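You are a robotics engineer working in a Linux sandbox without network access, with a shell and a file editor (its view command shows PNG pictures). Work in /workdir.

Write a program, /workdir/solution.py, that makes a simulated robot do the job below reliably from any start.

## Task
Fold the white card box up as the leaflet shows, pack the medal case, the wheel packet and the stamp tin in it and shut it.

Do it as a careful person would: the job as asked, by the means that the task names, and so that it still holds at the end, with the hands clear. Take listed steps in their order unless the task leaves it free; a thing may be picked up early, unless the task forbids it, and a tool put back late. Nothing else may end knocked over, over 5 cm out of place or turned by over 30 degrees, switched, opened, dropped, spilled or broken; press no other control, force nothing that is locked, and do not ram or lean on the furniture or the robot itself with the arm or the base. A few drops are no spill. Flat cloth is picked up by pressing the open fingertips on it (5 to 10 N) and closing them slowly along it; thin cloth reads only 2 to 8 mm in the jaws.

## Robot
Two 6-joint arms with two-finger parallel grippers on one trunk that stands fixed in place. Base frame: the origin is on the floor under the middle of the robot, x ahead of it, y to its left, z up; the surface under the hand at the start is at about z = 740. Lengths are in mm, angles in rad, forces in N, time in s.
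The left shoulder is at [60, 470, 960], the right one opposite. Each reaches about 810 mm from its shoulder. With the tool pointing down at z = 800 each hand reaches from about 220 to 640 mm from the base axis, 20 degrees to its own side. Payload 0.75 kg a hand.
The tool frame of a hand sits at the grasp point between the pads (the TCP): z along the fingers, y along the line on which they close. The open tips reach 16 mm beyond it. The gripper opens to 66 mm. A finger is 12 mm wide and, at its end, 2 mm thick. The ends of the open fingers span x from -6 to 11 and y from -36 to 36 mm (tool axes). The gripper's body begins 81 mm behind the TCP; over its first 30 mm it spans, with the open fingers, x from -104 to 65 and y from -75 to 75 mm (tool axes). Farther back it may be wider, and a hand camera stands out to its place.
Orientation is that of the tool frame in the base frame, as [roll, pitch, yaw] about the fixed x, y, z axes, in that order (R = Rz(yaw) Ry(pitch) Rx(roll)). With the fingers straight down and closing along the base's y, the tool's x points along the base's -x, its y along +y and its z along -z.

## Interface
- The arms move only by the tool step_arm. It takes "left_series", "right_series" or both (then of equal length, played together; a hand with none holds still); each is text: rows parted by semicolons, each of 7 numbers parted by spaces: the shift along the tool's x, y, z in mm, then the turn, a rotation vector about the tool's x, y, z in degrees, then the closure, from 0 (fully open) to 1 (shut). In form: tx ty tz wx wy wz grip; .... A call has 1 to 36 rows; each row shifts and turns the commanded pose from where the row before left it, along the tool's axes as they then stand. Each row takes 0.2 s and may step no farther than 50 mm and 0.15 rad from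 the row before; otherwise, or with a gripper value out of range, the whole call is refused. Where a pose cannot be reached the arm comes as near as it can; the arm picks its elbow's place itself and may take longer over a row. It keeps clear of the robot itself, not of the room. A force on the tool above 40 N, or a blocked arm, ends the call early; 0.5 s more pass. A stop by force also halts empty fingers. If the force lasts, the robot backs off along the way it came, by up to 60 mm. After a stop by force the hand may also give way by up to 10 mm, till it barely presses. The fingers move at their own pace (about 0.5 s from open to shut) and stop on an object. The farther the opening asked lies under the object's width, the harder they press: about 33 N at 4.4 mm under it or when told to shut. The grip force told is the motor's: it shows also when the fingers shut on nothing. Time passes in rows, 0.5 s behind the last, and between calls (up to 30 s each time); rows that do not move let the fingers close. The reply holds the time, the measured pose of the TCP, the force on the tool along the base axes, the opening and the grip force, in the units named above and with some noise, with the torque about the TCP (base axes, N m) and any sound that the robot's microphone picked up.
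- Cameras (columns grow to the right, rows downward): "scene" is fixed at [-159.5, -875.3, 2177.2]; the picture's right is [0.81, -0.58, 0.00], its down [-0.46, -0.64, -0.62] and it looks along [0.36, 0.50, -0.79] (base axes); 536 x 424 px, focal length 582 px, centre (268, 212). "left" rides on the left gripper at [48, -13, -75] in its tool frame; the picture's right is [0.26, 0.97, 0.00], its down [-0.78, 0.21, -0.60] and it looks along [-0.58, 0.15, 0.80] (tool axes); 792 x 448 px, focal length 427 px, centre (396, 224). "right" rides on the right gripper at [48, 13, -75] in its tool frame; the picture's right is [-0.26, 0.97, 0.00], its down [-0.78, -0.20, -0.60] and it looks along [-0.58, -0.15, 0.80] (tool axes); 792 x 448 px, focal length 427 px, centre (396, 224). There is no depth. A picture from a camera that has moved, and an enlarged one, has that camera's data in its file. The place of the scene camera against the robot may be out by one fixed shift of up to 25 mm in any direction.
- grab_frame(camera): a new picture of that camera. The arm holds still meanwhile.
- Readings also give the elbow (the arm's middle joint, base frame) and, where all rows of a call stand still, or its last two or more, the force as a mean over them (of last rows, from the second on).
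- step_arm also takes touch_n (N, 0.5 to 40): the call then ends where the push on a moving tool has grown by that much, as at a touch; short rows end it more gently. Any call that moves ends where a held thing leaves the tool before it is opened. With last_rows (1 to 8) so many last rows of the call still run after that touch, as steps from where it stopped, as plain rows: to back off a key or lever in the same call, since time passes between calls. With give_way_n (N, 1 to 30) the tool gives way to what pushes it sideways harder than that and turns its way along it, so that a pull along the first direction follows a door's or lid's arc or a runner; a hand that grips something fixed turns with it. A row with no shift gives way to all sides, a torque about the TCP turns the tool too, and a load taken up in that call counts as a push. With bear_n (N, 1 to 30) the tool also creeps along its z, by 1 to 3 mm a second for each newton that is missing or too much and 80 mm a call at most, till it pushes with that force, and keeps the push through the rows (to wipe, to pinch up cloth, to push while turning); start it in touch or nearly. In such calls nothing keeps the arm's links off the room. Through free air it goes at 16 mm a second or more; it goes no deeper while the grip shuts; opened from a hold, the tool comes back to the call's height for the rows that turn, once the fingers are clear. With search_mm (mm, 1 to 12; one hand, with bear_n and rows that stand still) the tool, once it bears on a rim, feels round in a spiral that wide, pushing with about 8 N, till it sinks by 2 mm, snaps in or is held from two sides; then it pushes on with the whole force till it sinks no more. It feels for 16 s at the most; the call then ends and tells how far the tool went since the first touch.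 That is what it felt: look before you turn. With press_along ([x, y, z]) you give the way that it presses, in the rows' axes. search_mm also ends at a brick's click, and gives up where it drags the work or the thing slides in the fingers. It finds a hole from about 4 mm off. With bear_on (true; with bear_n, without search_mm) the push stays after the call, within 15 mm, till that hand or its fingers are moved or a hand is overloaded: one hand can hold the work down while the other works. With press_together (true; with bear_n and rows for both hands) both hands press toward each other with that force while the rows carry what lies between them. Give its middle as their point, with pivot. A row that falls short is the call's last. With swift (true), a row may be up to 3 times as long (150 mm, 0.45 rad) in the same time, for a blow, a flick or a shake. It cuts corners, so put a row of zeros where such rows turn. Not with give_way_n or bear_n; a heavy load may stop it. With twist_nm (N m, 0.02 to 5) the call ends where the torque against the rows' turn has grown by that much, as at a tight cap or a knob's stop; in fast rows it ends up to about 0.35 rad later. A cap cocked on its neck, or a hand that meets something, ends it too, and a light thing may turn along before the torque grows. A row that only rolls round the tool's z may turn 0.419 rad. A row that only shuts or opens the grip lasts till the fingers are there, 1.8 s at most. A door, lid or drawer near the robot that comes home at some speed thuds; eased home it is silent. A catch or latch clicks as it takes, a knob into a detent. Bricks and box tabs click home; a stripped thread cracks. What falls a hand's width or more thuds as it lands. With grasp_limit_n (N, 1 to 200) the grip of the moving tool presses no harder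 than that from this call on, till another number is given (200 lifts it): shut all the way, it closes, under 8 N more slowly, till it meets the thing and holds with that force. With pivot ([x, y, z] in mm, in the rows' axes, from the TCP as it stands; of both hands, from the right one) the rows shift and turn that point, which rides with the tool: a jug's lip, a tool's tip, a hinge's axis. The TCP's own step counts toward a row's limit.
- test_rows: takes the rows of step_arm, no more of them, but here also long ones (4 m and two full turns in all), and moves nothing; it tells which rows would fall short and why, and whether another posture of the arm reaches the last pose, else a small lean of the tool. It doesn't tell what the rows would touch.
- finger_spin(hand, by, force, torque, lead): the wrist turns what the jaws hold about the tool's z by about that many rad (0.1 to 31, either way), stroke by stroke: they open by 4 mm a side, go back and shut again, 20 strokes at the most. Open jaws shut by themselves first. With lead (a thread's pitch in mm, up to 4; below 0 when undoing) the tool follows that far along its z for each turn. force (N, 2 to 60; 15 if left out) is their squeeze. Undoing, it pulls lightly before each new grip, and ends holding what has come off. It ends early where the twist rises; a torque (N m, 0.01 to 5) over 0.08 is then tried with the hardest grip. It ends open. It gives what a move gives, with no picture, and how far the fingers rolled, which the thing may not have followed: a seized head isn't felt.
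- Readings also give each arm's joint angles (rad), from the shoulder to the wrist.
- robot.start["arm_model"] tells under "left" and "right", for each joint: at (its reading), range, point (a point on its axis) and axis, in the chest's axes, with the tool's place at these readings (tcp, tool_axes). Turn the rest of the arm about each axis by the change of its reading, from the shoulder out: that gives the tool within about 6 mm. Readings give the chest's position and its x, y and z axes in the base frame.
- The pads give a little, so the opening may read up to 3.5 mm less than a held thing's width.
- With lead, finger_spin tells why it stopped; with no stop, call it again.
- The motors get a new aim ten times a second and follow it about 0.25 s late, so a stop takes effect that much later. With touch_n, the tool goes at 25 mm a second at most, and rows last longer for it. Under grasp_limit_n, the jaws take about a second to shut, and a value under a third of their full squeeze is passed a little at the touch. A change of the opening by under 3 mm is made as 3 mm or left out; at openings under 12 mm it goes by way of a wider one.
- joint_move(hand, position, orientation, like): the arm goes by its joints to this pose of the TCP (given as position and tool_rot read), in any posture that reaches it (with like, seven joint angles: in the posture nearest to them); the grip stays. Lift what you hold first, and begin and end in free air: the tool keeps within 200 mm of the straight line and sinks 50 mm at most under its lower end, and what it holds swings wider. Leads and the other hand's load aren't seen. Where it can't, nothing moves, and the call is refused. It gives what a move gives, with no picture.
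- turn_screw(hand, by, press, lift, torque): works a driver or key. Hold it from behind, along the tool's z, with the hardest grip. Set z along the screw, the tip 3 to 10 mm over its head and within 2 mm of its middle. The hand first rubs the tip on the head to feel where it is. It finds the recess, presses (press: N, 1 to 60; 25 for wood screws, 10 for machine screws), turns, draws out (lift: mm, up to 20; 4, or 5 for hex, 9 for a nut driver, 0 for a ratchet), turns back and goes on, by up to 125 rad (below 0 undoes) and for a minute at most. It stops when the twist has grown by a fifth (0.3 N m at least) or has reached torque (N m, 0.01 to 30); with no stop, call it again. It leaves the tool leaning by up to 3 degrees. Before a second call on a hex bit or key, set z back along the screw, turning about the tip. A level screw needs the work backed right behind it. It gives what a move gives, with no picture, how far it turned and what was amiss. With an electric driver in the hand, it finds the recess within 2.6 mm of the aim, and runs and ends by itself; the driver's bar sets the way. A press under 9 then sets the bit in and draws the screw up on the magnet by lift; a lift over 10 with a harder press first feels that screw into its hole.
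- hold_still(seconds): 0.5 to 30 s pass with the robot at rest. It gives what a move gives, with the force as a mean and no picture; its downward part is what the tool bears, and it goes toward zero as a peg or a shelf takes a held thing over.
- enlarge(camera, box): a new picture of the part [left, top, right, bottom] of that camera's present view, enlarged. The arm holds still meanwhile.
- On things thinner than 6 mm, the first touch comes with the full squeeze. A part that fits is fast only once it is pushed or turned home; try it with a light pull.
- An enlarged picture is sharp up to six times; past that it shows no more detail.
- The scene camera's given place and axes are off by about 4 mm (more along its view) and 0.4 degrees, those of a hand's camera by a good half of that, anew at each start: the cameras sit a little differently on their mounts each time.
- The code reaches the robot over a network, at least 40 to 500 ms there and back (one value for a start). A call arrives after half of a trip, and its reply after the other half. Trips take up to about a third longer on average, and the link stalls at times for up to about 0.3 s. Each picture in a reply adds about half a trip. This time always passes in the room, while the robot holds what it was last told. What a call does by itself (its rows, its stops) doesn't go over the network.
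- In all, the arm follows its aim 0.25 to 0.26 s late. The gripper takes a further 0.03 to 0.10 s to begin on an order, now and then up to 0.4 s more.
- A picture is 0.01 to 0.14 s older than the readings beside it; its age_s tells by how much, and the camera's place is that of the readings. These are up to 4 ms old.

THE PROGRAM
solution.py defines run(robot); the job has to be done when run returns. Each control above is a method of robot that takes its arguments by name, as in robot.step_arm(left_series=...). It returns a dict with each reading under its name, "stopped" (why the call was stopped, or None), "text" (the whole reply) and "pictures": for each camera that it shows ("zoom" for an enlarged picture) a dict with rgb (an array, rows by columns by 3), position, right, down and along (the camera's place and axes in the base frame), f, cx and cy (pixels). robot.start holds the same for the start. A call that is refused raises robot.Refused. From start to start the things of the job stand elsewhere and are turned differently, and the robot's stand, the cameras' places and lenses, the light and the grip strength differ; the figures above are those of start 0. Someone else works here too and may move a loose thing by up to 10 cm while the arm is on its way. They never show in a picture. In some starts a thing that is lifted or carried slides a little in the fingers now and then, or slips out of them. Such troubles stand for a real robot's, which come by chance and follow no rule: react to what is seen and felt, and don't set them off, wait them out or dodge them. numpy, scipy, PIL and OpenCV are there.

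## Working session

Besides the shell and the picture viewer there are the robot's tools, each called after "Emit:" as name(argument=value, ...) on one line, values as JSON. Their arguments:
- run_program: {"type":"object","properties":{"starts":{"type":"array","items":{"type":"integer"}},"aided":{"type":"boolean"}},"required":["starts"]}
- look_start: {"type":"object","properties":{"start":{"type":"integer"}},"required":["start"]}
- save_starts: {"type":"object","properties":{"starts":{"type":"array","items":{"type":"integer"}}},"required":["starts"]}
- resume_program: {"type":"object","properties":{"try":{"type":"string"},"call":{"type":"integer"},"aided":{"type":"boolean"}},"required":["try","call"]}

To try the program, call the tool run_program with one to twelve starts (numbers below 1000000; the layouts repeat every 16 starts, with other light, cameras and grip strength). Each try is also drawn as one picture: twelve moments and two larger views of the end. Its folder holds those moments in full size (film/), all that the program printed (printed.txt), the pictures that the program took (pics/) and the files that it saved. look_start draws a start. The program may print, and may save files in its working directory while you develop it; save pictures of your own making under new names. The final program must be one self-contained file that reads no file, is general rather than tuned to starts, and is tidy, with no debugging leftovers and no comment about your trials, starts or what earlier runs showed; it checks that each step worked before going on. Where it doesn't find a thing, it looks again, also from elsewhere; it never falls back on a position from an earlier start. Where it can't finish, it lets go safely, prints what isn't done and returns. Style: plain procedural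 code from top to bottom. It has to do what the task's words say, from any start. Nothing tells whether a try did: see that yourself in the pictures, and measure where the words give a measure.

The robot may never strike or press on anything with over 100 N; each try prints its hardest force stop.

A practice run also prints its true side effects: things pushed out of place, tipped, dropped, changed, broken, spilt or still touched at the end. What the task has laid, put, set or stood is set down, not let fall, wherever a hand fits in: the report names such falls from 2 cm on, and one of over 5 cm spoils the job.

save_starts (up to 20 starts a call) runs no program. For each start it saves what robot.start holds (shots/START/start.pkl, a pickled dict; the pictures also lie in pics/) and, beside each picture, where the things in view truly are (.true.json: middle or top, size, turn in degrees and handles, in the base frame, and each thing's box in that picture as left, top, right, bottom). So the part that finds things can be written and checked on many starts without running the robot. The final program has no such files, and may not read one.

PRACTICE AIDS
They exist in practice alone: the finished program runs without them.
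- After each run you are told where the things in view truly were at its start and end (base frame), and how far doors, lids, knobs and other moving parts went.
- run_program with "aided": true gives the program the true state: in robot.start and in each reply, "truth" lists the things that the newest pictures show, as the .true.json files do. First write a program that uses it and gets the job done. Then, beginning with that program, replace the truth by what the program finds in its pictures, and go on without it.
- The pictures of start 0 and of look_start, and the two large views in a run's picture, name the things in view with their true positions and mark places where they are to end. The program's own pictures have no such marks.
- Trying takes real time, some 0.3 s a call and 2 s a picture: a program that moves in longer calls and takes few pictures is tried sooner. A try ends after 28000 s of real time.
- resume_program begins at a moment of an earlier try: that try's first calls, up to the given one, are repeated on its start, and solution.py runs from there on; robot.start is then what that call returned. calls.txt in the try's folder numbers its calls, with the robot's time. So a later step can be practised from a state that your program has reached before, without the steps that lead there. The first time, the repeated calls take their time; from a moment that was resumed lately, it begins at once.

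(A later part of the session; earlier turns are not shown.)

```bash
cd /workdir/dev; cat >> f_fold.py <<'E'


def face_point(folds, name, radius, shift):
    """A point on a panel's outer face, and the way into the face, in the box frame."""
    point, across, along, _ = crease(name)
    Q, t = panel_frames(folds)[name]
    return Q @ (point + radius * across + shift * along - CARD * UP) + t, Q[:, 2]


def poke(point, inward, T, force=0.0):
    """Pose in which the shut finger tips touch point from against inward."""
    share = np.clip(inward @ T / 0.3, -1, 1)
    return at(point - T @ vec(3.5 + 5.5 * share[0], 2 * share[1], 0), T, 0.0, force * inward)


def plan_push(name, angles, radius, shifts, spots, folds):
    """The hands and their postures for pushing a panel through these angles with shut finger tips."""
    stages = [({**folds, name: a}, standing({**folds, name: a}, but=[name])) for a in angles]
    last = face_point(stages[-1][0], name, radius, 0)[1]
    best = (np.inf,)
    for hand in HANDS:
        for price, shift in shifts:
            faces = [face_point(each, name, radius, shift) for each, _ in stages]
            options = []
            for z in [lean(tilt, level(heading)) for tilt in (10, 25, 40) for heading in range(0, 360, 30)]:
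                grazing = max(0, 0.5 - z @ last) + 0.5 * max(0, -min(z @ inward for _, inward in faces))
                options += [(price + 40 * grazing + 3 * (1 + z[2]), axes(z, level(turn))) for turn in range(0, 360, 45)]
            cost, T, swept = choose(hand, options, lambda T: [(poke(*face, T), card)
                                                              for face, (_, card) in zip(faces, stages)])
            if cost < best[0]:
                point, inward = faces[len(faces) // 2]
                aligned = [(0.1 * max(0, abs(np.cross(inward, spot - point)[2]) - 15), spot) for spot in spots]
                card = standing(stages[0][0]) + standing(stages[-1][0])
                extra, grip, _ = choose_hold(other_hand(hand), aligned, card, swept)
                best = min(best, (cost + extra, hand, shift, T, grip), key=lambda each: each[0])
    return best
E
python3 - <<'E'
s=open('dbg.py').read()
s=s.replace("""    return b,f
""","""    state.setdefault('seen',{}).update(f)
    return b,f
""")
s=s.replace("state['folds']={**state['folds'],**f}","state['folds']={**state['folds'],**state['seen']}; state['seen']={}")
open('dbg.py','w').write(s)
E
cat > x4.py <<'E'
def over(name,tops,r=39,F=6):
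    s=1 if name[-1]=='+' else -1
    t0=time.time(); a0=state['folds'][name]
    cost,P,shift,T,grip=plan_push(name,[a0,115,160],r,[(0,-40),(0,0),(0,40)],[vec(x*s,y,0) for x in(-45,-15) for y in(-55,0,55)],state['folds'])
    H=other_hand(P); print(name,'cost %.1f'%cost,P,shift,np.round(T[:,2],2),grip[0],np.round(grip[1][:,2],2),round(time.time()-t0,1))
    hold=lambda z=3,f=0,fx=NO_PUSH: hold_pose(grip,z,fx-f*UP)
    def arc(a,f=0,up=0):
        p,i=face_point({**state['folds'],name:a},name,r,shift); return poke(p+up*UP,i,T,f)
    go(H,hold(90)); go(P,arc(a0-18,0,70))
    both(6,**{H:[hold(10)],P:[arc(a0-18,0,8)]}); trim(H,P)
    both(3,**{H:[hold(),hold(3,16)],P:[arc(a0-18)]})
    for top,wait in tops:
        move(P,*[arc(a,F) for a in np.linspace(90,top,6)],step=4); o='  top %d wait %d: %s %s'%(top,wait,truth()[1].get(name),err(P))
        if wait: still(wait); o+=' %s'%truth()[1].get(name)
        move(P,*[arc(a,0) for a in np.linspace(top,60,8)],step=5); o+=' rest %s'%truth()[1].get(name)
        still(10); print(o,truth()[1].get(name),true_box())
    both(6,**{H:[hold(),hold(100)],P:[arc(60,0,70)]})
    cheat()
def run(robot):
    load(robot); state['folds'].update({'side-':58,'side+':75})
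    over('side+',[(138,0),(138,20),(150,0),(160,0),(170,0)]); save('a')
E
./mk.sh x4.py 031 b; python3 dry.py v | grep -E "cost|dry|rror"
```

```text
dry ok 135.9
side+ cost 2.0 left -40 [-0.32 -0.56 -0.77] [-45.  55.   0.] [ 0.21  0.37 -0.91] 0.7resume 031_start15 ['105', '255.6', 's', 'step_arm'] 255.6
```

Emit:
resume_program(try="031_start15", call=105, aided=true)

```text
start 15: the program ran to its end; ended at 402 s after 23 calls; force stops 0; side effects: none; picture: runs/032_start15/film.png
truly, at the start (base frame, mm): white card box middle [417.0, 15.0, 741.0], turned 21.0 degrees; medal case middle [570.0, -329.0, 750.0], turned -107.0 degrees; white card box inside top [416.0, 17.0, 743.0], turned 21.0 degrees; wheel packet middle [283.0, 394.0, 750.0], turned -119.0 degrees; stamp tin middle [459.0, -278.0, 749.0], turned -36.0 degrees; white card box back wall middle [379.0, 114.0, 741.0], turned to -0.0 degrees (shut 90.0, open 0.0); white card box left back ear middle [276.0, 73.0, 741.0], turned to 0.0 degrees (shut 90.0, open 0.0); white card box left front ear middle [353.0, -125.0, 741.0], turned to -0.0 degrees (shut 90.0, open 0.0); white card box lid middle [342.0, 207.0, 741.0], turned to 0.0 degrees (shut 90.0, open 0.0); white card box left lid wing middle [248.0, 174.0, 741.0], turned to 0.0 degrees (shut 90.0, open 0.0); white card box left side middle [314.0, -25.0, 741.0], turned to 0.0 degrees (shut 90.0, open 0.0); white card box front wall middle [455.0, -83.0, 741.0], turned to -0.0 degrees (shut 90.0, open 0.0); white card box right back ear middle [482.0, 153.0, 741.0], turned to 0.0 degrees (shut 90.0, open 0.0); white card box wall top middle [465.0, -109.0, 741.0], turned to -0.0 degrees (shut 90.0, open 0.0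); white card box inner wall middle [475.0, -134.0, 741.0], turned to 0.0 degrees (shut 90.0, open 0.0); white card box right lid wing middle [435.0, 247.0, 741.0], turned to 0.0 degrees (shut 90.0, open 0.0)
truly, at the end (base frame, mm): white card box middle [415.0, 17.0, 742.0], turned 23.0 degrees; medal case middle [570.0, -329.0, 750.0], turned -107.0 degrees; white card box inside top [415.0, 19.0, 743.0], turned 23.0 degrees; wheel packet middle [283.0, 394.0, 750.0], turned -119.0 degrees; stamp tin middle [459.0, -278.0, 749.0], turned -36.0 degrees; white card box lid flap middle [299.0, 296.0, 741.0], turned to 0.0 degrees (shut 90.0, open 0.0); white card box right lid wing middle [427.0, 249.0, 742.0], turned to 0.0 degrees (shut 90.0, open 0.0); white card box lid middle [336.0, 208.0, 741.0], turned to 0.0 degrees (shut 90.0, open 0.0); white card box left lid wing middle [242.0, 172.0, 742.0], turned to 0.0 degrees (shut 90.0, open 0.0); white card box left front ear middle [365.0, -120.0, 762.0], turned to -1.2 degrees (shut 90.0, open 0.0); white card box right back ear middle [461.0, 150.0, 765.0], turned to -11.1 degrees (shut 90.0, open 0.0); white card box back wall middle [374.0, 115.0, 742.0], turned to -0.0 degrees (shut 90.0, open 0.0); white card box inner wall middle [477.0, -130.0, 742.0], turned to -0.0 degrees (shut 90.0, open 0.0)
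truly, parts that move: white card box back wall turns from 90 (shut) to 0 (open) degrees: -0 at the start, -0 to -0 on the way, -0 at the end; white card box left back ear turns from 90 (shut) to 0 (open) degrees: 0 at the start, -4.2 to 0 on the way, -1.3 at the end; white card box left front ear turns from 90 (shut) to 0 (open) degrees: -0 at the start, -4.2 to -0 on the way, -1.2 at the end; white card box lid turns from 90 (shut) to 0 (open) degrees: 0 at the start, 0 to 0 on the way, 0 at the end; white card box left lid wing turns from 90 (shut) to 0 (open) degrees: 0 at the start, 0 to 0 on the way, 0 at the end; white card box left side turns from 90 (shut) to 0 (open) degrees: 0 at the start, 0 to 137.1 on the way, 58.5 at the end; white card box front wall turns from 90 (shut) to 0 (open) degrees: -0 at the start, -0 to -0 on the way, 0 at the end; white card box right back ear turns from 90 (shut) to 0 (open) degrees: 0 at the start, -24.2 to 0 on the way, -11.1 at the end
side+ cost 2.0 left -40 [-0.32 -0.56 -0.77] [-45.  55.   0.] [ 0.21  0.37 -0.91] 0.8
  top 138 wait 0: 137.9 [-3.6 -1.   2.9] rest 79.4 79.4 (array([415.,  16.]), 22.0)
  top 138 wait 20: 137.5 [-3.6 -0.9  3. ] 138.6 rest 82.0 82.0 (array([415.,  16.]), 23.0)
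  top 150 wait 0: 140.0 [2.9 0.  6.6] rest 82.6 82.6 (array([415.,  16.]), 23.0)
  top 160 wait 0: 142.1 [ 8.1 -0.1 10. ] rest 83.5 83.5 (array([415.,  16.]), 23.0)
  top 170 wait 0: 145.8 [12.  -0.5 12.6] rest 85.5 85.5 (array([415.,  16.]), 23.0)
  box [415.  17.] 23 back ear+=-11 back ear-=-1 front ear+=-11 front ear-=-1 side+=86 side-=58
saved a 401.0
```

```bash
cd /workdir/dev; python3 - <<'E'
s=open('f_fold.py').read()
s=s[:s.index('def face_point')]+'''def face_point(folds, name, spot):
    """The point on a panel's outer face that lies at spot on the flat blank, and the way into the face."""
    Q, t = panel_frames(folds)[name]
    return Q @ vec(*spot, -CARD / 2) + t, Q[:, 2]


def poke(point, inward, T, force=0.0):
    """Pose in which the shut finger tips touch point from against inward."""
    share = np.clip(inward @ T / 0.3, -1, 1)
    return at(point - T @ vec(3.5 + 5.5 * share[0], 2 * share[1], 0), T, 0.0, force * inward)


def plan_push(name, angles, targets, spots, folds):
    """The hands and their postures for pushing a panel through these angles with shut finger tips."""
    stages = [({**folds, name: a}, standing({**folds, name: a}, but=[name])) for a in angles]
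    best = (np.inf,)
    for hand in HANDS:
        for target in targets:
            faces = [face_point(each, name, target) for each, _ in stages]
            options = []
            for z in [lean(tilt, level(heading)) for tilt in (10, 25, 40) for heading in range(0, 360, 30)]:
                grazing = max(0, 0.5 - z @ faces[-1][1]) + 0.5 * max(0, -min(z @ inward for _, inward in faces))
                options += [(40 * grazing + 3 * (1 + z[2]), axes(z, level(turn))) for turn in range(0, 360, 45)]
            cost, T, swept = choose(hand, options, lambda T: [(poke(*face, T), card)
                                                              for face, (_, card) in zip(faces, stages)])
            if cost < best[0]:
                point, inward = faces[len(faces) // 2]
                aligned = [(0.1 * max(0, abs(np.cross(inward, spot - point)[2]) - 15), spot) for spot in spots]
                card = standing(stages[0][0]) + standing(stages[-1][0])
                extra, grip, _ = choose_hold(other_hand(hand), aligned, card, swept)
                best = min(best, (cost + extra, hand, target, T, grip), key=lambda each: each[0])
    return best
'''
open('f_fold.py','w').write(s)
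E
cat > x4.py <<'E'
def over(name,tops,targets,spots,F,low=60,Hf=14):
    t0=time.time(); a0=state['folds'].get(name,0)
    cost,P,tg,T,grip=plan_push(name,[a0,(a0+145)/2,145],targets,spots,state['folds'])
    H=other_hand(P); print(name,'cost %.1f'%cost,P,tg,np.round(T[:,2],2),grip[0],np.round(grip[1][:,2],2),round(time.time()-t0,1))
    hold=lambda z=3,f=0,fx=NO_PUSH: hold_pose(grip,z,fx-f*UP)
    def arc(a,f=0,up=0):
        p,i=face_point({**state['folds'],name:a},name,tg); return poke(p+up*UP,i,T,f)
    go(H,hold(100)); go(P,arc(a0-25,0,70))
    both(6,**{H:[hold(10)],P:[arc(a0-25,0,20)]}); trim(H,P)
    both(3,**{H:[hold(),hold(3,Hf)],P:[arc(a0-25)]}); a=a0
    par=PANELS[name][0]
    for top in tops:
        o='  '
        for b in np.linspace(a,top,4)[1:]:
            move(P,*[arc(c,F) for c in np.linspace(a,b,4)],step=4); a=b; o+=' %d:%s/%s %s'%(b,truth()[1].get(name),truth()[1].get(par),err(P))
        move(P,*[arc(c,0) for c in np.linspace(top,low,8)],step=5); a=low; print(o,'rest %s/%s'%(truth()[1].get(name),truth()[1].get(par)),true_box())
    both(6,**{H:[hold(),hold(100)],P:[arc(low,0,70)]})
    cheat()
def run(robot):
    load(robot)
    over('side-',[148],[(-126,y) for y in(-40,0,40)],[vec(x,y,0) for x in(45,15) for y in(-55,0,55)],6); save('a')
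    spots=[vec(x,y,0) for x in(-35,0,35) for y in(0,55,105,160)]
    over('front ear+',[130,150],[(120,-110)],spots,2)
    over('front ear-',[140,160],[(-120,-110)],spots,2); save('b')
    snap(130,(0,-40,0))
E
./mk.sh x4.py 032 a; python3 dry.py v | grep -E "cost|dry|rror"
```

```text
dry ok 118.90000000000002
side- cost 9.8 right (-126, -40) [ 0.56 -0.32 -0.77] [45. 55.  0.] [ 0.17  0.   -0.98] 2.4
front ear+ cost 13.3 right (120, -110) [ 0.37  0.21 -0.91] [-35. 160.   0.] [-0.09  0.15 -0.98] 0.7
front ear- cost 8.2 right (-120, -110) [ 0.32  0.56 -0.77] [  0. 160.   0.] [-0.09  0.15 -0.98] 0.5resume 032_start15 ['127', '401.0', 's', 'step_arm'] 401.0
```

Emit:
resume_program(try="032_start15", call=127, aided=true)

```text
start 15: the program ran to its end; ended at 534 s after 42 calls; force stops 0; side effects: none; picture: runs/033_start15/film.png
truly, at the start (base frame, mm): white card box middle [417.0, 15.0, 741.0], turned 21.0 degrees; medal case middle [570.0, -329.0, 750.0], turned -107.0 degrees; white card box inside top [416.0, 17.0, 743.0], turned 21.0 degrees; wheel packet middle [283.0, 394.0, 750.0], turned -119.0 degrees; stamp tin middle [459.0, -278.0, 749.0], turned -36.0 degrees; white card box back wall middle [379.0, 114.0, 741.0], turned to -0.0 degrees (shut 90.0, open 0.0); white card box left back ear middle [276.0, 73.0, 741.0], turned to 0.0 degrees (shut 90.0, open 0.0); white card box left front ear middle [353.0, -125.0, 741.0], turned to -0.0 degrees (shut 90.0, open 0.0); white card box lid middle [342.0, 207.0, 741.0], turned to 0.0 degrees (shut 90.0, open 0.0); white card box left lid wing middle [248.0, 174.0, 741.0], turned to 0.0 degrees (shut 90.0, open 0.0); white card box left side middle [314.0, -25.0, 741.0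], turned to 0.0 degrees (shut 90.0, open 0.0); white card box front wall middle [455.0, -83.0, 741.0], turned to -0.0 degrees (shut 90.0, open 0.0); white card box right back ear middle [482.0, 153.0, 741.0], turned to 0.0 degrees (shut 90.0, open 0.0); white card box wall top middle [465.0, -109.0, 741.0], turned to -0.0 degrees (shut 90.0, open 0.0); white card box inner wall middle [475.0, -134.0, 741.0], turned to 0.0 degrees (shut 90.0, open 0.0); white card box right lid wing middle [435.0, 247.0, 741.0], turned to 0.0 degrees (shut 90.0, open 0.0)
truly, at the end (base frame, mm): white card box middle [425.0, 22.0, 742.0], turned 25.0 degrees; medal case middle [570.0, -329.0, 750.0], turned -107.0 degrees; white card box inside top [424.0, 24.0, 743.0], turned 25.0 degrees; wheel packet middle [283.0, 394.0, 750.0], turned -119.0 degrees; stamp tin middle [459.0, -278.0, 749.0], turned -36.0 degrees; white card box lid flap middle [297.0, 297.0, 742.0], turned to 0.0 degrees (shut 90.0, open 0.0); white card box right lid wing middle [428.0, 255.0, 742.0], turned to 0.1 degrees (shut 90.0, open 0.0); white card box lid middle [338.0, 209.0, 741.0], turned to 0.2 degrees (shut 90.0, open 0.0); white card box left lid wing middle [246.0, 170.0, 742.0], turned to 0.1 degrees (shut 90.0, open 0.0); white card box right back ear middle [466.0, 157.0, 765.0], turned to -11.1 degrees (shut 90.0, open 0.0); white card box left front ear middle [390.0, -112.0, 766.0], turned to 3.7 degrees (shut 90.0, open 0.0); white card box back wall middle [380.0, 118.0, 742.0], turned to -0.2 degrees (shut 90.0, open 0.0); white card box left back ear middle [295.0, 78.0, 765.0], turned to -9.5 degrees (shut 90.0, open 0.0)
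truly, parts that move: white card box back wall turns from 90 (shut) to 0 (open) degrees: -0 at the start, -0.3 to 2.6 on the way, -0.2 at the end; white card box left back ear turns from 90 (shut) to 0 (open) degrees: 0 at the start, -20.5 to 0 on the way, -9.5 at the end; white card box left front ear turns from 90 (shut) to 0 (open) degrees: -0 at the start, -20.5 to 18.3 on the way, 3.7 at the end; white card box lid turns from 90 (shut) to 0 (open) degrees: 0 at the start, 0 to 0.3 on the way, 0.2 at the end; white card box left lid wing turns from 90 (shut) to 0 (open) degrees: 0 at the start, 0 to 0.1 on the way, 0.1 at the end; white card box left side turns from 90 (shut) to 0 (open) degrees: 0 at the start, 0 to 144.5 on the way, 80.6 at the end; white card box front wall turns from 90 (shut) to 0 (open) degrees: -0 at the start, -10.8 to 0.1 on the way, 0 at the end; white card box right back ear turns from 90 (shut) to 0 (open) degrees: 0 at the start, -24.2 to 0 on the way, -11.1 at the end
side- cost 9.8 right (-126, -40) [ 0.56 -0.32 -0.77] [45. 55.  0.] [ 0.17  0.   -0.98] 1.5
   88:101.8/None [ 9.2 -5.2  3. ] 118:126.0/None [ 7.  -4.5  0.1] 148:144.5/None [-1.5 -4.5 -0.5] rest 80.5/None (array([417.,  17.]), 23.0)
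  box [417.  17.] 23 back ear+=-11 back ear-=-10 front ear+=-11 front ear-=-10 side+=85 side-=80
saved a 439.5
front ear+ cost 13.7 right (120, -110) [ 0.37  0.21 -0.91] [-35. 160.   0.] [-0.09  0.15 -0.98] 0.7
   35:9.5/112.8 [ 1.4  2.7 -1.9] 82:5.3/122.6 [ 4.9 -6.4  1.7] 130:0.7/115.1 [ 7.3 -3.6  7.9] rest 2.6/113.0 (array([417.,  17.]), 23.0)
   90:2.0/125.7 [2.5 2.6 3.8] 120:0.7/120.6 [ 6.  -1.8  5.7] 150:0.7/106.1 [ 9.  -6.8  8.8] rest 2.2/115.9 (array([417.,  17.]), 23.0)
  box [417.  17.] 23 back ear+=-11 back ear-=-10 front ear+=2 front ear-=-10 side+=116 side-=80
front ear- cost 7.0 right (-120, -110) [ 0.    0.64 -0.77] [ 35. 160.   0.] [-0.09  0.15 -0.98] 0.9
   40:17.8/111.4 [ 0.4 -0.4  1. ] 90:18.3/123.7 [-3.8 -0.7  0.3] 140:1.5/115.5 [-4.9  3.3 -1.9] rest 2.2/115.8 (array([425.,  22.]), 25.0)
   93:4.4/122.7 [-2.3  2.   0.3] 126:0.5/119.4 [-3.8  3.5 -1.3] 160:0.5/106.9 [-6.3  3.7 -2.5] rest 2.2/115.3 (array([425.,  22.]), 25.0)
  box [425.  22.] 25 back ear+=-11 back ear-=-10 front ear+=2 front ear-=4 inner=1 side+=116 side-=115
saved b 532.9
```

```bash
cd /workdir/dev; python3 - <<'E'
s=open('f_fold.py').read()
s=s[:s.index('def face_point')]+'''# Points on the edges of the shut fingers, from the middle of their tips.
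SHUT = np.array([[np.interp(d, (0, 18, 42, 60), x), side * np.interp(d, (0, 18, 42, 60), (2, 12, 22, 28)), -d]
                 for x in ((-2, -9, -20, -22), (9, 13, 20, 22)) for side in (-1, 1) for d in range(0, 61, 3)])


def poke(folds, name, spot, T, face=-1):
    """Where the shut finger tips are when they touch a panel at spot, on its outer (-1) or inner face.

    Gives the place of the tips, the way into the face and the point of the panel that is really touched."""
    Q, t = panel_frames(folds)[name]
    fingers = vec(*spot, 0) + SHUT @ T.T @ Q
    depth = np.where(within(PANELS[name][3], fingers), -face * fingers[:, 2], -np.inf)
    return Q @ vec(*spot, face * (CARD / 2 + depth.max())) + t, -face * Q[:, 2], fingers[depth.argmax(), :2]


def plan_push(name, angles, targets, spots, folds, face=-1):
    """The hands and their postures for pushing a panel through these angles with shut finger tips."""
    stages = [({**folds, name: a}, standing({**folds, name: a}, but=[name])) for a in angles]
    best = (np.inf,)
    for hand in HANDS:
        for target in targets:
            options = []
            for tilt, heading, turn in np.ndindex(3, 12, 8):
                T = axes(lean(15 + 14 * tilt, level(30 * heading)), level(45 * turn))
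                pokes = [poke(each, name, target, T, face) for each, _ in stages]
                astray = [np.linalg.norm(touched - target) for _, _, touched in pokes]
                options.append((0.3 * max(astray) + 0.3 * astray[-1] + tilt, (T, pokes)))
            cost, choice, swept = choose(hand, options, lambda option: [
                (at(tip, option[0]), card) for (tip, _, _), (_, card) in zip(option[1], stages)])
            if cost < best[0]:
                T, pokes = choice
                point, inward, _ = pokes[len(pokes) // 2]
                aligned = [(0.1 * max(0, abs(np.cross(inward, spot - point)[2]) - 15), spot) for spot in spots]
                card = standing(stages[0][0]) + standing(stages[-1][0])
                extra, grip, _ = choose_hold(other_hand(hand), aligned, card, swept)
                best = min(best, (cost + extra, hand, target, T, grip), key=lambda each: each[0])
    return best
'''
open('f_fold.py','w').write(s)
s=open('dbg.py').read()
s=s.replace("state['folds']={**state['folds'],**state['seen']}","state['folds']={**state['folds'],**state['seen'],**f}")
s=s.replace("""    if b is not None:
        new=""","""    for t in state['reply']['truth']:
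        n=SHORT.get(t['name'][15:],'')
        if 'ear' in n and 'side'+n[-1] not in f and abs(t['now'])<20: print('  (side%s~%.0f)'%(n[-1],np.degrees(np.arcsin(min(1,(t['centre'][2]-741.5)/24.5)))),end='')
    if b is not None:
        new=""")
open('dbg.py','w').write(s)
E
cat > x4.py <<'E'
def over(name,tops,targets,spots,F,low=55,Hf=14):
    t0=time.time(); a0=state['folds'].get(name,0)
    cost,P,tg,T,grip=plan_push(name,[a0,(a0+145)/2,145],targets,spots,state['folds'])
    H=other_hand(P); print(name,'cost %.1f'%cost,P,tg,np.round(T[:,2],2),grip[0],np.round(grip[1][:,2],2),round(time.time()-t0,1))
    hold=lambda z=3,f=0,fx=NO_PUSH: hold_pose(grip,z,fx-f*UP)
    def arc(a,f=0,up=0):
        p,i,_=poke({**state['folds'],name:a},name,tg,T); return at(p+up*UP,T,0,f*i)
    go(H,hold(100)); go(P,arc(a0-12,0,80))
    both(6,**{H:[hold(10)],P:[arc(a0-12,0,20)]}); trim(H,P)
    both(3,**{H:[hold(),hold(3,Hf)],P:[arc(a0-12)]}); a=a0
    par=PANELS[name][0]
    for top in tops:
        o='  '
        for b in np.linspace(a,top,4)[1:]:
            move(P,*[arc(c,F) for c in np.linspace(a,b,4)],step=4); a=b; o+=' %d:%s/%s %s'%(b,truth()[1].get(name),truth()[1].get(par),err(P))
        move(P,*[arc(c,0) for c in np.linspace(top,low,8)],step=5); a=low; print(o,'rest %s/%s'%(truth()[1].get(name),truth()[1].get(par)),true_box())
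    both(6,**{H:[hold(),hold(100)],P:[arc(low,0,80)]})
    cheat()
def run(robot):
    load(robot)
    spots=[vec(x,y,0) for x in(-35,0,35) for y in(0,55,105,160)]
    over('front ear+',[130,150],[(97,-128)],spots,1)
    over('front ear-',[140,160],[(-97,-128)],spots,1); save('b')
    snap(130,(0,-40,0))
E
./mk.sh x4.py 033 a; python3 dry.py v | grep -E "cost|dry|rror"
```

```text
front ear+ cost 31.3 right (97, -128) [ 0.68  0.   -0.73] [-35. 105.   0.] [-0.21 -0.37 -0.91] 0.8
front ear+ cost 31.3 right (97, -128) [ 0.68  0.   -0.73] [-35. 105.   0.] [-0.21 -0.37 -0.91] 0.8resume 033_start15 ['137', '439.5', 's', 'step_arm'] 439.5
```

```bash
cd /workdir/dev; cat > t.py <<'E'
from L import *
state.update(pickle.load(open('/workdir/runs/033_start15/state_a.pkl','rb')))
F=state['folds']; name='front ear+'; tg=(97,-128)
for heading in(60,90,120,150):
  for turn in(0,90,180,270):
    T=axes(lean(43,level(heading)),level(turn)); o=''
    for a in(-11,67,145):
        f={**F,name:a}; p,i,c=poke(f,name,tg,T); pose=at(p,T); q=inverse('right',pose[0],pose[1])
        o+=' | %s %s'%(np.round(c),None if q is None else (round(strain(q)),round(tightness(balls('right',q,0),standing(f,[name])))))
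    print(heading,turn,o)
E
python3 t.py
```

```text
60 0  | [ 129. -125.] None | [ 108. -136.] (0, 0) | [ 103. -133.] (1, 0)
60 90  | [ 128. -127.] None | [  96. -137.] (0, 0) | [  99. -129.] (1, 0)
60 180  | [ 129. -125.] None | [ 104. -137.] (1, 0) | [  99. -128.] (1, 0)
60 270  | [ 128. -127.] None | [ 104. -137.] (1, 0) | [ 102. -125.] (1, 0)
90 0  | [ 123. -130.] None | [ 103. -128.] (11, 0) | [ 131. -113.] None
90 90  | [ 123. -130.] None | [  98. -136.] (10, 1) | [ 132. -115.] None
90 180  | [ 124. -133.] None | [  98. -129.] (11, 0) | [ 130. -112.] None
90 270  | [ 123. -131.] None | [  98. -129.] (16, 0) | [  99. -124.] None
120 0  | [ 124. -131.] None | [ 103. -128.] None | [ 132. -110.] None
120 90  | [ 104. -137.] None | [ 101. -135.] None | [ 131. -104.] None
120 180  | [ 122. -134.] None | [  99. -129.] None | [ 131. -109.] None
120 270  | [ 102. -138.] None | [  99. -129.] None | [ 131. -104.] None
150 0  | [ 105. -137.] None | [ 102. -127.] None | [ 132. -109.] None
150 90  | [ 102. -128.] None | [ 103. -134.] None | [ 132. -105.] None
150 180  | [  97. -138.] None | [  99. -129.] None | [ 132. -109.] None
150 270  | [ 105. -137.] None | [ 119. -122.] None | [ 132. -105.] None
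```

```bash
cd /workdir/dev; cat >> e_box.py <<'E'


def both(step=3.0, **poses):
    """Move both hands at once, each through its own poses."""
    return play({hand: straight_path(hand, each, step) for hand, each in poses.items()})


def carried(pose, box, push=NO_PUSH):
    """A pose as it would be if the box took the hand along to the place box."""
    (R0, origin0), (R1, origin1) = box_frame(state['box']), box_frame(box)
    return origin1 + R1 @ R0.T @ (pose[0] - origin0), R1 @ R0.T @ pose[1], pose[2], pose[3] + push


def slide(goal, spots):
    """Press on the card with one hand and slide it to the place goal."""
    start, card = state['box'], standing(state['folds'])
    way = np.r_[(goal - start)[:2], wrap(goal[2] - start[2])]
    plans = [(*choose(hand, hold_options(spots), lambda grip: [
        (hold_pose(grip, 70), card), (hold_pose(grip), card), (carried(hold_pose(grip), start + way / 2), []),
        (carried(hold_pose(grip), goal), []), (carried(hold_pose(grip, 70), goal), [])]), hand) for hand in HANDS]
    cost, grip, _, hand = min(plans, key=lambda plan: plan[0])
    print('slide', hand, cost, grip[0], grip[1][:, 2])
    go(hand, hold_pose(grip, 90))
    move(hand, hold_pose(grip, 10))
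    trim(hand)
    move(hand, hold_pose(grip), hold_pose(grip, CARD, -9 * UP), step=3)
    (p0, R0), pressed = pose_now(hand), hold_pose(grip, CARD, -9 * UP)
    drag = 4 * np.r_[way[:2], 0] / max(10, np.linalg.norm(way[:2]))
    move(hand, *[carried(pressed, start + way * s, drag) for s in np.linspace(0.1, 1, 10)], step=6)
    p1, R1 = pose_now(hand)
    turn = rot_vector(R1 @ R0.T)[2]
    tips0, tips1 = p0 + TIP * R0[:, 2], p1 + TIP * R1[:, 2]
    state['box'] = np.r_[(tips1 + rot_z(turn) @ (box_frame(start)[1] - tips0))[:2], wrap(start[2] + turn)]
    move(hand, hold_pose(grip, CARD, -4 * UP), hold_pose(grip), hold_pose(grip, 90))
E
python3 - <<'E'
s=open('e_box.py').read()
old=s[s.index('def choose_hold'):s.index('def both')]
new='''def hold_options(spots):
    return [(price + 0.04 * tilt, (spot, axes(lean(tilt, level(heading)), roll * level(heading + 90))))
            for price, spot in spots for tilt in (10, 25, 40) for heading in range(0, 360, 30) for roll in (1, -1)]


def choose_hold(hand, spots, card, other):
    """How a hand can press the card to the table with both finger tips; spots are (price, place)."""
    return choose(hand, hold_options(spots), lambda grip: [(hold_pose(grip), card), (hold_pose(grip, 70), card)], other)


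'''
s=s.replace(old,new); open('e_box.py','w').write(s)
s=open('dbg.py').read()
s=s[:s.index('def both')]+s[s.index('def boxF'):]
s=s.replace("""        if np.abs((new-state['box'])*[1,1,90]).max()>1.3: state['box']=new""","""        lid=[t for t in state['reply']['truth'] if t['name']=='white card box lid']
        if lid and abs(state['folds'].get('back',0))<45:
            d=vec(*lid[0]['centre'][:2])-new[:2]; new[2]=wrap(np.arctan2(d[1],d[0])-np.pi/2)
        if np.abs((new-state['box'])*[1,1,200]).max()>1.3: state['box']=new""")
open('dbg.py','w').write(s)
s=open('x4.py').read()
s=s.replace("""    spots=[""","""    slide(vec(405,-10,0),[(0,vec(0,0,0)),(1,vec(0,60,0))]); print(state['box'][:2],np.degrees(state['box'][2])); cheat(); save('a')
    spots=[""")
open('x4.py','w').write(s)
E
./mk.sh x4.py 033 a; python3 dry.py v | grep -E "cost|dry|rror|slide|Troub"
```

```text
dry ok 128.7
slide left 1.1493587711277309 [0. 0. 0.] [ 0.21 -0.37 -0.91]
front ear+ cost 8.9 right (97, -128) [ 0.    0.68 -0.73] [-35.  55.   0.] [ 0.09 -0.15 -0.98] 0.7
front ear- cost 8.5 right (-97, -128) [-0.34  0.59 -0.73] [ 35. 105.   0.] [ 0.09 -0.15 -0.98] 1.1resume 033_start15 ['137', '439.5', 's', 'step_arm'] 439.5
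```

Emit:
resume_program(try="033_start15", call=137, aided=true)

```text
start 15: the program ran to its end; ended at 572 s after 38 calls; force stops 0; side effects: none; picture: runs/034_start15/film.png
truly, at the start (base frame, mm): white card box middle [417.0, 15.0, 741.0], turned 21.0 degrees; medal case middle [570.0, -329.0, 750.0], turned -107.0 degrees; white card box inside top [416.0, 17.0, 743.0], turned 21.0 degrees; wheel packet middle [283.0, 394.0, 750.0], turned -119.0 degrees; stamp tin middle [459.0, -278.0, 749.0], turned -36.0 degrees; white card box back wall middle [379.0, 114.0, 741.0], turned to -0.0 degrees (shut 90.0, open 0.0); white card box left back ear middle [276.0, 73.0, 741.0], turned to 0.0 degrees (shut 90.0, open 0.0); white card box left front ear middle [353.0, -125.0, 741.0], turned to -0.0 degrees (shut 90.0, open 0.0); white card box lid middle [342.0, 207.0, 741.0], turned to 0.0 degrees (shut 90.0, open 0.0); white card box left lid wing middle [248.0, 174.0, 741.0], turned to 0.0 degrees (shut 90.0, open 0.0); white card box left side middle [314.0, -25.0, 741.0], turned to 0.0 degrees (shut 90.0, open 0.0); white card box front wall middle [455.0, -83.0, 741.0], turned to -0.0 degrees (shut 90.0, open 0.0); white card box right back ear middle [482.0, 153.0, 741.0], turned to 0.0 degrees (shut 90.0, open 0.0); white card box wall top middle [465.0, -109.0, 741.0], turned to -0.0 degrees (shut 90.0, open 0.0); white card box inner wall middle [475.0, -134.0, 741.0], turned to 0.0 degrees (shut 90.0, open 0.0); white card box right lid wing middle [435.0, 247.0, 741.0], turned to 0.0 degrees (shut 90.0, open 0.0)
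truly, at the end (base frame, mm): white card box middle [413.0, -5.0, 742.0], turned 17.0 degrees; medal case middle [570.0, -329.0, 750.0], turned -107.0 degrees; white card box inside top [412.0, -4.0, 743.0], turned 17.0 degrees; wheel packet middle [283.0, 394.0, 750.0], turned -119.0 degrees; stamp tin middle [459.0, -278.0, 749.0], turned -36.0 degrees; white card box lid flap middle [325.0, 284.0, 741.0], turned to -0.0 degrees (shut 90.0, open 0.0); white card box right lid wing middle [448.0, 224.0, 742.0], turned to 0.0 degrees (shut 90.0, open 0.0); white card box lid middle [353.0, 192.0, 741.0], turned to 0.0 degrees (shut 90.0, open 0.0); white card box left lid wing middle [256.0, 166.0, 742.0], turned to 0.0 degrees (shut 90.0, open 0.0); white card box inner wall middle [459.0, -159.0, 742.0], turned to 1.4 degrees (shut 90.0, open 0.0); white card box left front ear middle [375.0, -101.0, 772.0], turned to 86.0 degrees (shut 90.0, open 0.0); white card box wall top middle [451.0, -133.0, 742.0], turned to 1.3 degrees (shut 90.0, open 0.0); white card box right back ear middle [474.0, 123.0, 764.0], turned to -11.1 degrees (shut 90.0, open 0.0); white card box front wall middle [443.0, -107.0, 742.0], turned to -1.1 degrees (shut 90.0, open 0.0)
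truly, parts that move: white card box back wall turns from 90 (shut) to 0 (open) degrees: -0 at the start, -0 to 4.2 on the way, 0.3 at the end; white card box left back ear turns from 90 (shut) to 0 (open) degrees: 0 at the start, -20.5 to 0 on the way, -9.6 at the end; white card box left front ear turns from 90 (shut) to 0 (open) degrees: -0 at the start, -20.5 to 158.9 on the way, 86 at the end; white card box lid turns from 90 (shut) to 0 (open) degrees: 0 at the start, 0 to 0.1 on the way, 0 at the end; white card box left lid wing turns from 90 (shut) to 0 (open) degrees: 0 at the start, 0 to 0 on the way, 0 at the end; white card box left side turns from 90 (shut) to 0 (open) degrees: 0 at the start, 0 to 144.5 on the way, 76.3 at the end; white card box front wall turns from 90 (shut) to 0 (open) degrees: -0 at the start, -15.2 to -0 on the way, -1.1 at the end; white card box right back ear turns from 90 (shut) to 0 (open) degrees: 0 at the start, -11.1 to 0 on the way, -11.1 at the end
slide left 1.1493587711277309 [0. 0. 0.] [ 0.21 -0.37 -0.91]
[409.29  -7.28] 1.318518694233346
  (side-~67)  (side+~74)  box [412.  -4.] 17 back ear+=-11 back ear-=-10 front ear+=-11 front ear-=-10 side+=85 side-=80
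saved a 460.7
front ear+ cost 18.1 right (97, -128) [ 0.42  0.24 -0.87] [-35. 105.   0.] [ 0.15 -0.09 -0.98] 0.6
   35:20.5/101.9 [ 7.  -3.5  2.2] 82:33.3/114.5 [ 25.8 -38.5   7.8] 130:139.5/81.0 [4.9 2.  7.3] rest 72.4/80.9 (array([412.,  -5.]), 17.0)
   86:93.1/80.9 [3.9 1.3 2.4] 118:125.4/80.3 [4.2 1.2 7.6] 150:158.3/80.3 [ 5.3 -0.   6.3] rest 84.5/80.3 (array([412.,  -5.]), 17.0)
  (side-~74)  (side+~67)  box [412.  -4.] 17 back ear+=-11 back ear-=-10 front=-1 front ear+=84 front ear-=-10 inner=1 side+=80 side-=80 top=1
front ear- cost 8.3 right (-97, -128) [ 0.    0.68 -0.73] [ 35. 105.   0.] [-0.09  0.15 -0.98] 1.1
   40:42.2/None [ 0.5 -0.5  0.5] 90:97.3/80.0 [ 0.1 -0.3 -0.3] 140:147.1/77.1 [-3.6  1.6 -2.1] rest 76.4/77.1 (array([413.,  -5.]), 17.0)
   90:100.6/77.1 [-2.9  2.3 -0.3] 125:132.5/77.1 [-1.7  2.5  0.9] 160:158.9/76.9 [-4.2 -0.9 -2.7] rest 86.0/76.3 (array([413.,  -5.]), 17.0)
  (side+~67)  box [412.  -4.] 17 back ear+=-11 back ear-=-10 front=-1 front ear+=84 front ear-=86 inner=1 side+=80 side-=76 top=1
saved b 571.0
```

```bash
cd /workdir/dev; cat > x4.py <<'E'
def ff(*names): f=truth()[1]; return '/'.join('%.0f'%f[n] if n in f else '?' for n in names)
def run(robot):
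    load(robot); P,H='right','left'; n=-Y; op=30; c=vec(0,-133,1.5); L=49.8; N=8
    W=('front','top','inner'); E=('side+','side-','front ear+','front ear-')
    def tool(t): return axes(lean(t,Y),Y)
    T=tool(6)
    def out(a,r):
        a=np.radians(a); rad,i=np.cos(a)*n+np.sin(a)*UP,np.cos(a)*UP-np.sin(a)*n; return c+r*rad-1.5*i,rad,i
    def flat(o,h,f=0,dn=0): return pad_at(out(0,L+o)[0]+h*UP,T,-n,op,-f*n-dn*UP)
    def arc(a,f,t): p,r,i=out(a,L); return pad_at(p,T,-n,op,-f*r+t*i)
    def arc2(a,f):
        p,r,i=out(a,L); p=p-9*UP if a<=90 else out(a,L-9)[0]+(a-90)/90*4*UP
        if a<45: i=unit(i-r*(45-a)/30)
        return pad_at(p,T,-n,op,f*i)
    sw=judge(P,[(pad_at(vec(0,-83,25),tool(0),Y,66),[]),(pad_at(vec(0,-83,40),tool(45),Y,66),[])])[1]
    cost,grip,_=choose_hold(H,[(0,vec(0,y,0)) for y in(40,60)],standing(state['folds']),sw); print(cost,grip[0],grip[1][:,2])
    hold=lambda z=3,f=0,fx=0: hold_pose(grip,z,fx*n-f*UP); Hf=16
    go(H,hold(90)); go(P,flat(5,70))
    both(6,**{H:[hold(12)],P:[flat(5,12)]}); trim(H,P)
    both(3,**{H:[hold(),hold(3,Hf)],P:[flat(5,0),flat(5,0,0,9)]}); o='  dn %s'%err(P)
    both(3,**{H:[hold(3,Hf,N*.5)],P:[flat(0,0,N,8),flat(0,0,N,4),flat(0,0,N,0)]}); o+=' in %s'%err(P)
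    for a in(10,25,40):
        move(P,arc(a,N,min(a*.15,3)),step=3); o+=' %d:%s'%(a,ff(*W))
    both(3,**{H:[hold(3,Hf)],P:[arc(a,0,0),flat(6,28),flat(6,4)]})
    print(o,'rest',ff(*W),true_box()); o='  '
    move(P,flat(6,2),flat(0,2),step=3)
    for a in(20,40,65,90,115,140,165):
        move(P,arc2(a,4),step=3); o+=' %d:%s %s'%(a,ff(*W),err(P))
    move(P,*[arc2(a,0) for a in(165,140,115,90,70)],flat(-10,45),flat(-10,90),step=4)
    print(o,'rest',ff(*W),ff(*E),true_box()); save('a'); snap(110,(0,-60,0))
E
./mk.sh x4.py 034 b; python3 dry.py v | grep -E "cost|dry|rror|slide|Troub"
```

```text
dry ok 45.80000000000002resume 034_start15 ['173', '571.0', 's', 'step_arm'] 571.0
```

Emit:
resume_program(try="034_start15", call=173, aided=true)

```text
start 15: the program ran to its end; ended at 622 s after 20 calls; force stops 0; side effects: sale box is still touched; picture: runs/035_start15/film.png
truly, at the start (base frame, mm): white card box middle [417.0, 15.0, 741.0], turned 21.0 degrees; medal case middle [570.0, -329.0, 750.0], turned -107.0 degrees; white card box inside top [416.0, 17.0, 743.0], turned 21.0 degrees; wheel packet middle [283.0, 394.0, 750.0], turned -119.0 degrees; stamp tin middle [459.0, -278.0, 749.0], turned -36.0 degrees; white card box back wall middle [379.0, 114.0, 741.0], turned to -0.0 degrees (shut 90.0, open 0.0); white card box left back ear middle [276.0, 73.0, 741.0], turned to 0.0 degrees (shut 90.0, open 0.0); white card box left front ear middle [353.0, -125.0, 741.0], turned to -0.0 degrees (shut 90.0, open 0.0); white card box lid middle [342.0, 207.0, 741.0], turned to 0.0 degrees (shut 90.0, open 0.0); white card box left lid wing middle [248.0, 174.0, 741.0], turned to 0.0 degrees (shut 90.0, open 0.0); white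 card box left side middle [314.0, -25.0, 741.0], turned to 0.0 degrees (shut 90.0, open 0.0); white card box front wall middle [455.0, -83.0, 741.0], turned to -0.0 degrees (shut 90.0, open 0.0); white card box right back ear middle [482.0, 153.0, 741.0], turned to 0.0 degrees (shut 90.0, open 0.0); white card box wall top middle [465.0, -109.0, 741.0], turned to -0.0 degrees (shut 90.0, open 0.0); white card box inner wall middle [475.0, -134.0, 741.0], turned to 0.0 degrees (shut 90.0, open 0.0); white card box right lid wing middle [435.0, 247.0, 741.0], turned to 0.0 degrees (shut 90.0, open 0.0)
truly, at the end (base frame, mm): white card box middle [413.0, -5.0, 741.0], turned 17.0 degrees; medal case middle [570.0, -329.0, 750.0], turned -107.0 degrees; white card box inside top [413.0, -4.0, 743.0], turned 17.0 degrees; wheel packet middle [283.0, 394.0, 750.0], turned -119.0 degrees; stamp tin middle [459.0, -278.0, 749.0], turned -36.0 degrees; white card box back wall middle [382.0, 96.0, 741.0], turned to 0.0 degrees (shut 90.0, open 0.0); white card box left back ear middle [290.0, 67.0, 764.0], turned to -9.6 degrees (shut 90.0, open 0.0); white card box right back ear middle [474.0, 123.0, 764.0], turned to -11.0 degrees (shut 90.0, open 0.0); white card box inner wall middle [460.0, -158.0, 742.0], turned to 1.1 degrees (shut 90.0, open 0.0); white card box wall top middle [452.0, -132.0, 742.0], turned to 1.0 degrees (shut 90.0, open 0.0); white card box front wall middle [444.0, -106.0, 741.0], turned to -0.0 degrees (shut 90.0, open 0.0); white card box right side middle [500.0, 21.0, 765.0], turned to 80.3 degrees (shut 90.0, open 0.0); white card box left side middle [325.0, -32.0, 765.0], turned to 76.3 degrees (shut 90.0, open 0.0); white card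 box right front ear middle [496.0, -65.0, 770.0], turned to 84.5 degrees (shut 90.0, open 0.0); white card box left front ear middle [376.0, -101.0, 772.0], turned to 86.0 degrees (shut 90.0, open 0.0); white card box lid middle [353.0, 192.0, 741.0], turned to -0.0 degrees (shut 90.0, open 0.0)
truly, parts that move: white card box back wall turns from 90 (shut) to 0 (open) degrees: -0 at the start, -0 to 4.2 on the way, 0 at the end; white card box left back ear turns from 90 (shut) to 0 (open) degrees: 0 at the start, -9.6 to 0 on the way, -9.6 at the end; white card box left front ear turns from 90 (shut) to 0 (open) degrees: -0 at the start, -9.5 to 158.9 on the way, 86 at the end; white card box lid turns from 90 (shut) to 0 (open) degrees: 0 at the start, 0 to 0.1 on the way, -0 at the end; white card box left lid wing turns from 90 (shut) to 0 (open) degrees: 0 at the start, 0 to 0 on the way, 0 at the end; white card box left side turns from 90 (shut) to 0 (open) degrees: 0 at the start, 0 to 83.3 on the way, 76.3 at the end; white card box front wall turns from 90 (shut) to 0 (open) degrees: -0 at the start, -15.2 to 1 on the way, -0 at the end; white card box right back ear turns from 90 (shut) to 0 (open) degrees: 0 at the start, -11.1 to 0 on the way, -11 at the end
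8.187772553655321 [ 0. 60.  0.] [-0.   -0.64 -0.77]
  dn [-1.5  0.   1.7] in [-5.6 26.   2.6] 10:-0/-0/0 25:-0/-0/0 40:-0/-0/0 rest 0/-0/0 (array([413.,  -5.]), 17.0)
   20:1/1/1 [ 1.5 -8.5 -3.4] 40:-0/1/1 [-1.2  9.9 -0.1] 65:-0/1/1 [-3.  11.8  0.3] 90:-0/1/1 [-4.7 13.1  2.3] 115:-0/1/1 [-4.9 10.7 -1.3] 140:-0/1/1 [-5.2  7.  -4.1] 165:-0/1/1 [-2.2  0.1 -4.5] rest -0/1/1 80/76/84/86 (array([413.,  -5.]), 17.0)
saved a 621.8
```

```bash
cd /workdir/dev; python3 - <<'E'
s=open('x4.py').read()
s=s.replace("flat(5,","flat(10,")
s=s.replace("""    both(3,**{H:[hold(3,Hf,N*.5)],P:[flat(0,0,N,8),flat(0,0,N,4),flat(0,0,N,0)]}); o+=' in %s'%err(P)
""","""    take_view(P); o+=' op %s'%state['reply'][P+'_opening']
    both(3,**{H:[hold(3,Hf,6)],P:[flat(0,0,12,7)]}); o+=' in %s'%err(P); take_view(P)
    both(3,**{H:[hold(3,Hf,N*.5)],P:[flat(0,0,N,4),flat(0,0,N,0)]}); o+=' un %s'%err(P)
""")
open('x4.py','w').write(s)
E
./mk.sh x4.py 034 b; python3 dry.py v | grep -E "cost|dry|rror|slide|Troub"
```

```text
dry ok 46.70000000000002resume 034_start15 ['173', '571.0', 's', 'step_arm'] 571.0
```

Emit:
resume_program(try="034_start15", call=173, aided=true)

```text
start 15: the program ran to its end; ended at 625 s after 23 calls; force stops 0; side effects: sale box is still touched; picture: runs/036_start15/film.png
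truly, at the start (base frame, mm): white card box middle [417.0, 15.0, 741.0], turned 21.0 degrees; medal case middle [570.0, -329.0, 750.0], turned -107.0 degrees; white card box inside top [416.0, 17.0, 743.0], turned 21.0 degrees; wheel packet middle [283.0, 394.0, 750.0], turned -119.0 degrees; stamp tin middle [459.0, -278.0, 749.0], turned -36.0 degrees; white card box back wall middle [379.0, 114.0, 741.0], turned to -0.0 degrees (shut 90.0, open 0.0); white card box left back ear middle [276.0, 73.0, 741.0], turned to 0.0 degrees (shut 90.0, open 0.0); white card box left front ear middle [353.0, -125.0, 741.0], turned to -0.0 degrees (shut 90.0, open 0.0); white card box lid middle [342.0, 207.0, 741.0], turned to 0.0 degrees (shut 90.0, open 0.0); white card box left lid wing middle [248.0, 174.0, 741.0], turned to 0.0 degrees (shut 90.0, open 0.0); white card box left side middle [314.0, -25.0, 741.0], turned to 0.0 degrees (shut 90.0, open 0.0); white card box front wall middle [455.0, -83.0, 741.0], turned to -0.0 degrees (shut 90.0, open 0.0); white card box right back ear middle [482.0, 153.0, 741.0], turned to 0.0 degrees (shut 90.0, open 0.0); white card box wall top middle [465.0, -109.0, 741.0], turned to -0.0 degrees (shut 90.0, open 0.0); white card box inner wall middle [475.0, -134.0, 741.0], turned to 0.0 degrees (shut 90.0, open 0.0); white card box right lid wing middle [435.0, 247.0, 741.0], turned to 0.0 degrees (shut 90.0, open 0.0)
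truly, at the end (base frame, mm): white card box middle [414.0, -5.0, 741.0], turned 17.0 degrees; medal case middle [570.0, -329.0, 750.0], turned -107.0 degrees; white card box inside top [413.0, -3.0, 743.0], turned 17.0 degrees; wheel packet middle [283.0, 394.0, 750.0], turned -119.0 degrees; stamp tin middle [459.0, -278.0, 749.0], turned -36.0 degrees; white card box back wall middle [382.0, 96.0, 741.0], turned to 0.0 degrees (shut 90.0, open 0.0); white card box left back ear middle [290.0, 67.0, 764.0], turned to -9.6 degrees (shut 90.0, open 0.0); white card box right back ear middle [474.0, 124.0, 764.0], turned to -11.0 degrees (shut 90.0, open 0.0); white card box inner wall middle [462.0, -157.0, 742.0], turned to 0.2 degrees (shut 90.0, open 0.0); white card box wall top middle [454.0, -132.0, 742.0], turned to -0.1 degrees (shut 90.0, open 0.0); white card box front wall middle [445.0, -106.0, 742.0], turned to 0.0 degrees (shut 90.0, open 0.0); white card box right side middle [500.0, 22.0, 765.0], turned to 80.3 degrees (shut 90.0, open 0.0); white card box left side middle [326.0, -32.0, 765.0], turned to 76.2 degrees (shut 90.0, open 0.0); white card box right front ear middle [497.0, -63.0, 770.0], turned to 84.4 degrees (shut 90.0, open 0.0); white card box left front ear middle [377.0, -100.0, 772.0], turned to 85.9 degrees (shut 90.0, open 0.0); white card box lid middle [352.0, 192.0, 741.0], turned to -0.0 degrees (shut 90.0, open 0.0)
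truly, parts that move: white card box back wall turns from 90 (shut) to 0 (open) degrees: -0 at the start, -0 to 0.3 on the way, 0 at the end; white card box left back ear turns from 90 (shut) to 0 (open) degrees: 0 at the start, -9.6 to 0 on the way, -9.6 at the end; white card box left front ear turns from 90 (shut) to 0 (open) degrees: -0 at the start, -0 to 86 on the way, 85.9 at the end; white card box lid turns from 90 (shut) to 0 (open) degrees: 0 at the start, 0 to 0 on the way, -0 at the end; white card box left lid wing turns from 90 (shut) to 0 (open) degrees: 0 at the start, 0 to 0 on the way, 0 at the end; white card box left side turns from 90 (shut) to 0 (open) degrees: 0 at the start, 0 to 76.3 on the way, 76.2 at the end; white card box front wall turns from 90 (shut) to 0 (open) degrees: -0 at the start, -1.1 to 6.8 on the way, 0 at the end; white card box right back ear turns from 90 (shut) to 0 (open) degrees: 0 at the start, -11.1 to 0 on the way, -11 at the end
8.187772553655321 [ 0. 60.  0.] [-0.   -0.64 -0.77]
  dn [-2.3 -0.9 -1.1] op 29.8 in [-0.8 -5.2 -0.8] un [ 0.3 -4.9 -0.5] 10:1/1/0 25:4/7/6 40:7/11/10 rest 0/-0/0 (array([414.,  -5.]), 17.0)
   20:0/-0/0 [-2.2 10.7 -0.4] 40:0/-0/0 [-1.2  9.5  1.8] 65:0/-0/0 [-2.4 10.6  1.3] 90:0/-0/0 [-3.7 12.5  0.7] 115:0/-0/0 [-3.9  9.7 -0.7] 140:0/-0/0 [-4.   6.  -2.3] 165:0/-0/0 [-2.5 -0.8 -4.1] rest 0/-0/0 80/76/84/86 (array([414.,  -5.]), 17.0)
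saved a 624.2
```

```bash
cd /workdir/dev; ls ../runs/036_start15/pics; python3 - <<'E'
from L import *
s=pickle.load(open('/workdir/runs/009_start15/state_cal.pkl','rb')); print(s['box'],np.degrees(s['box'][2]))
s=pickle.load(open('/workdir/runs/036_start15/state_a.pkl','rb')); print(s['box'],np.degrees(s['box'][2]))
E
python3 sheet.py 036 '*.png' 2 792 :
```

```text
228_right.json
228_right.png
230_right.json
230_right.png
247_zoom.json
247_zoom.png
[418.28   9.57   0.35] 20.244208290221646
[412.   -4.    0.3] 16.939085631049462Traceback (most recent call last):
  File "/workdir/dev/sheet.py", line 9, in <module>
    h=max(i.height for i in ims); S=Image.new('RGB',(cols*w,h*((len(ims)+cols-1)//cols)))
ValueError: max() iterable argument is empty
```

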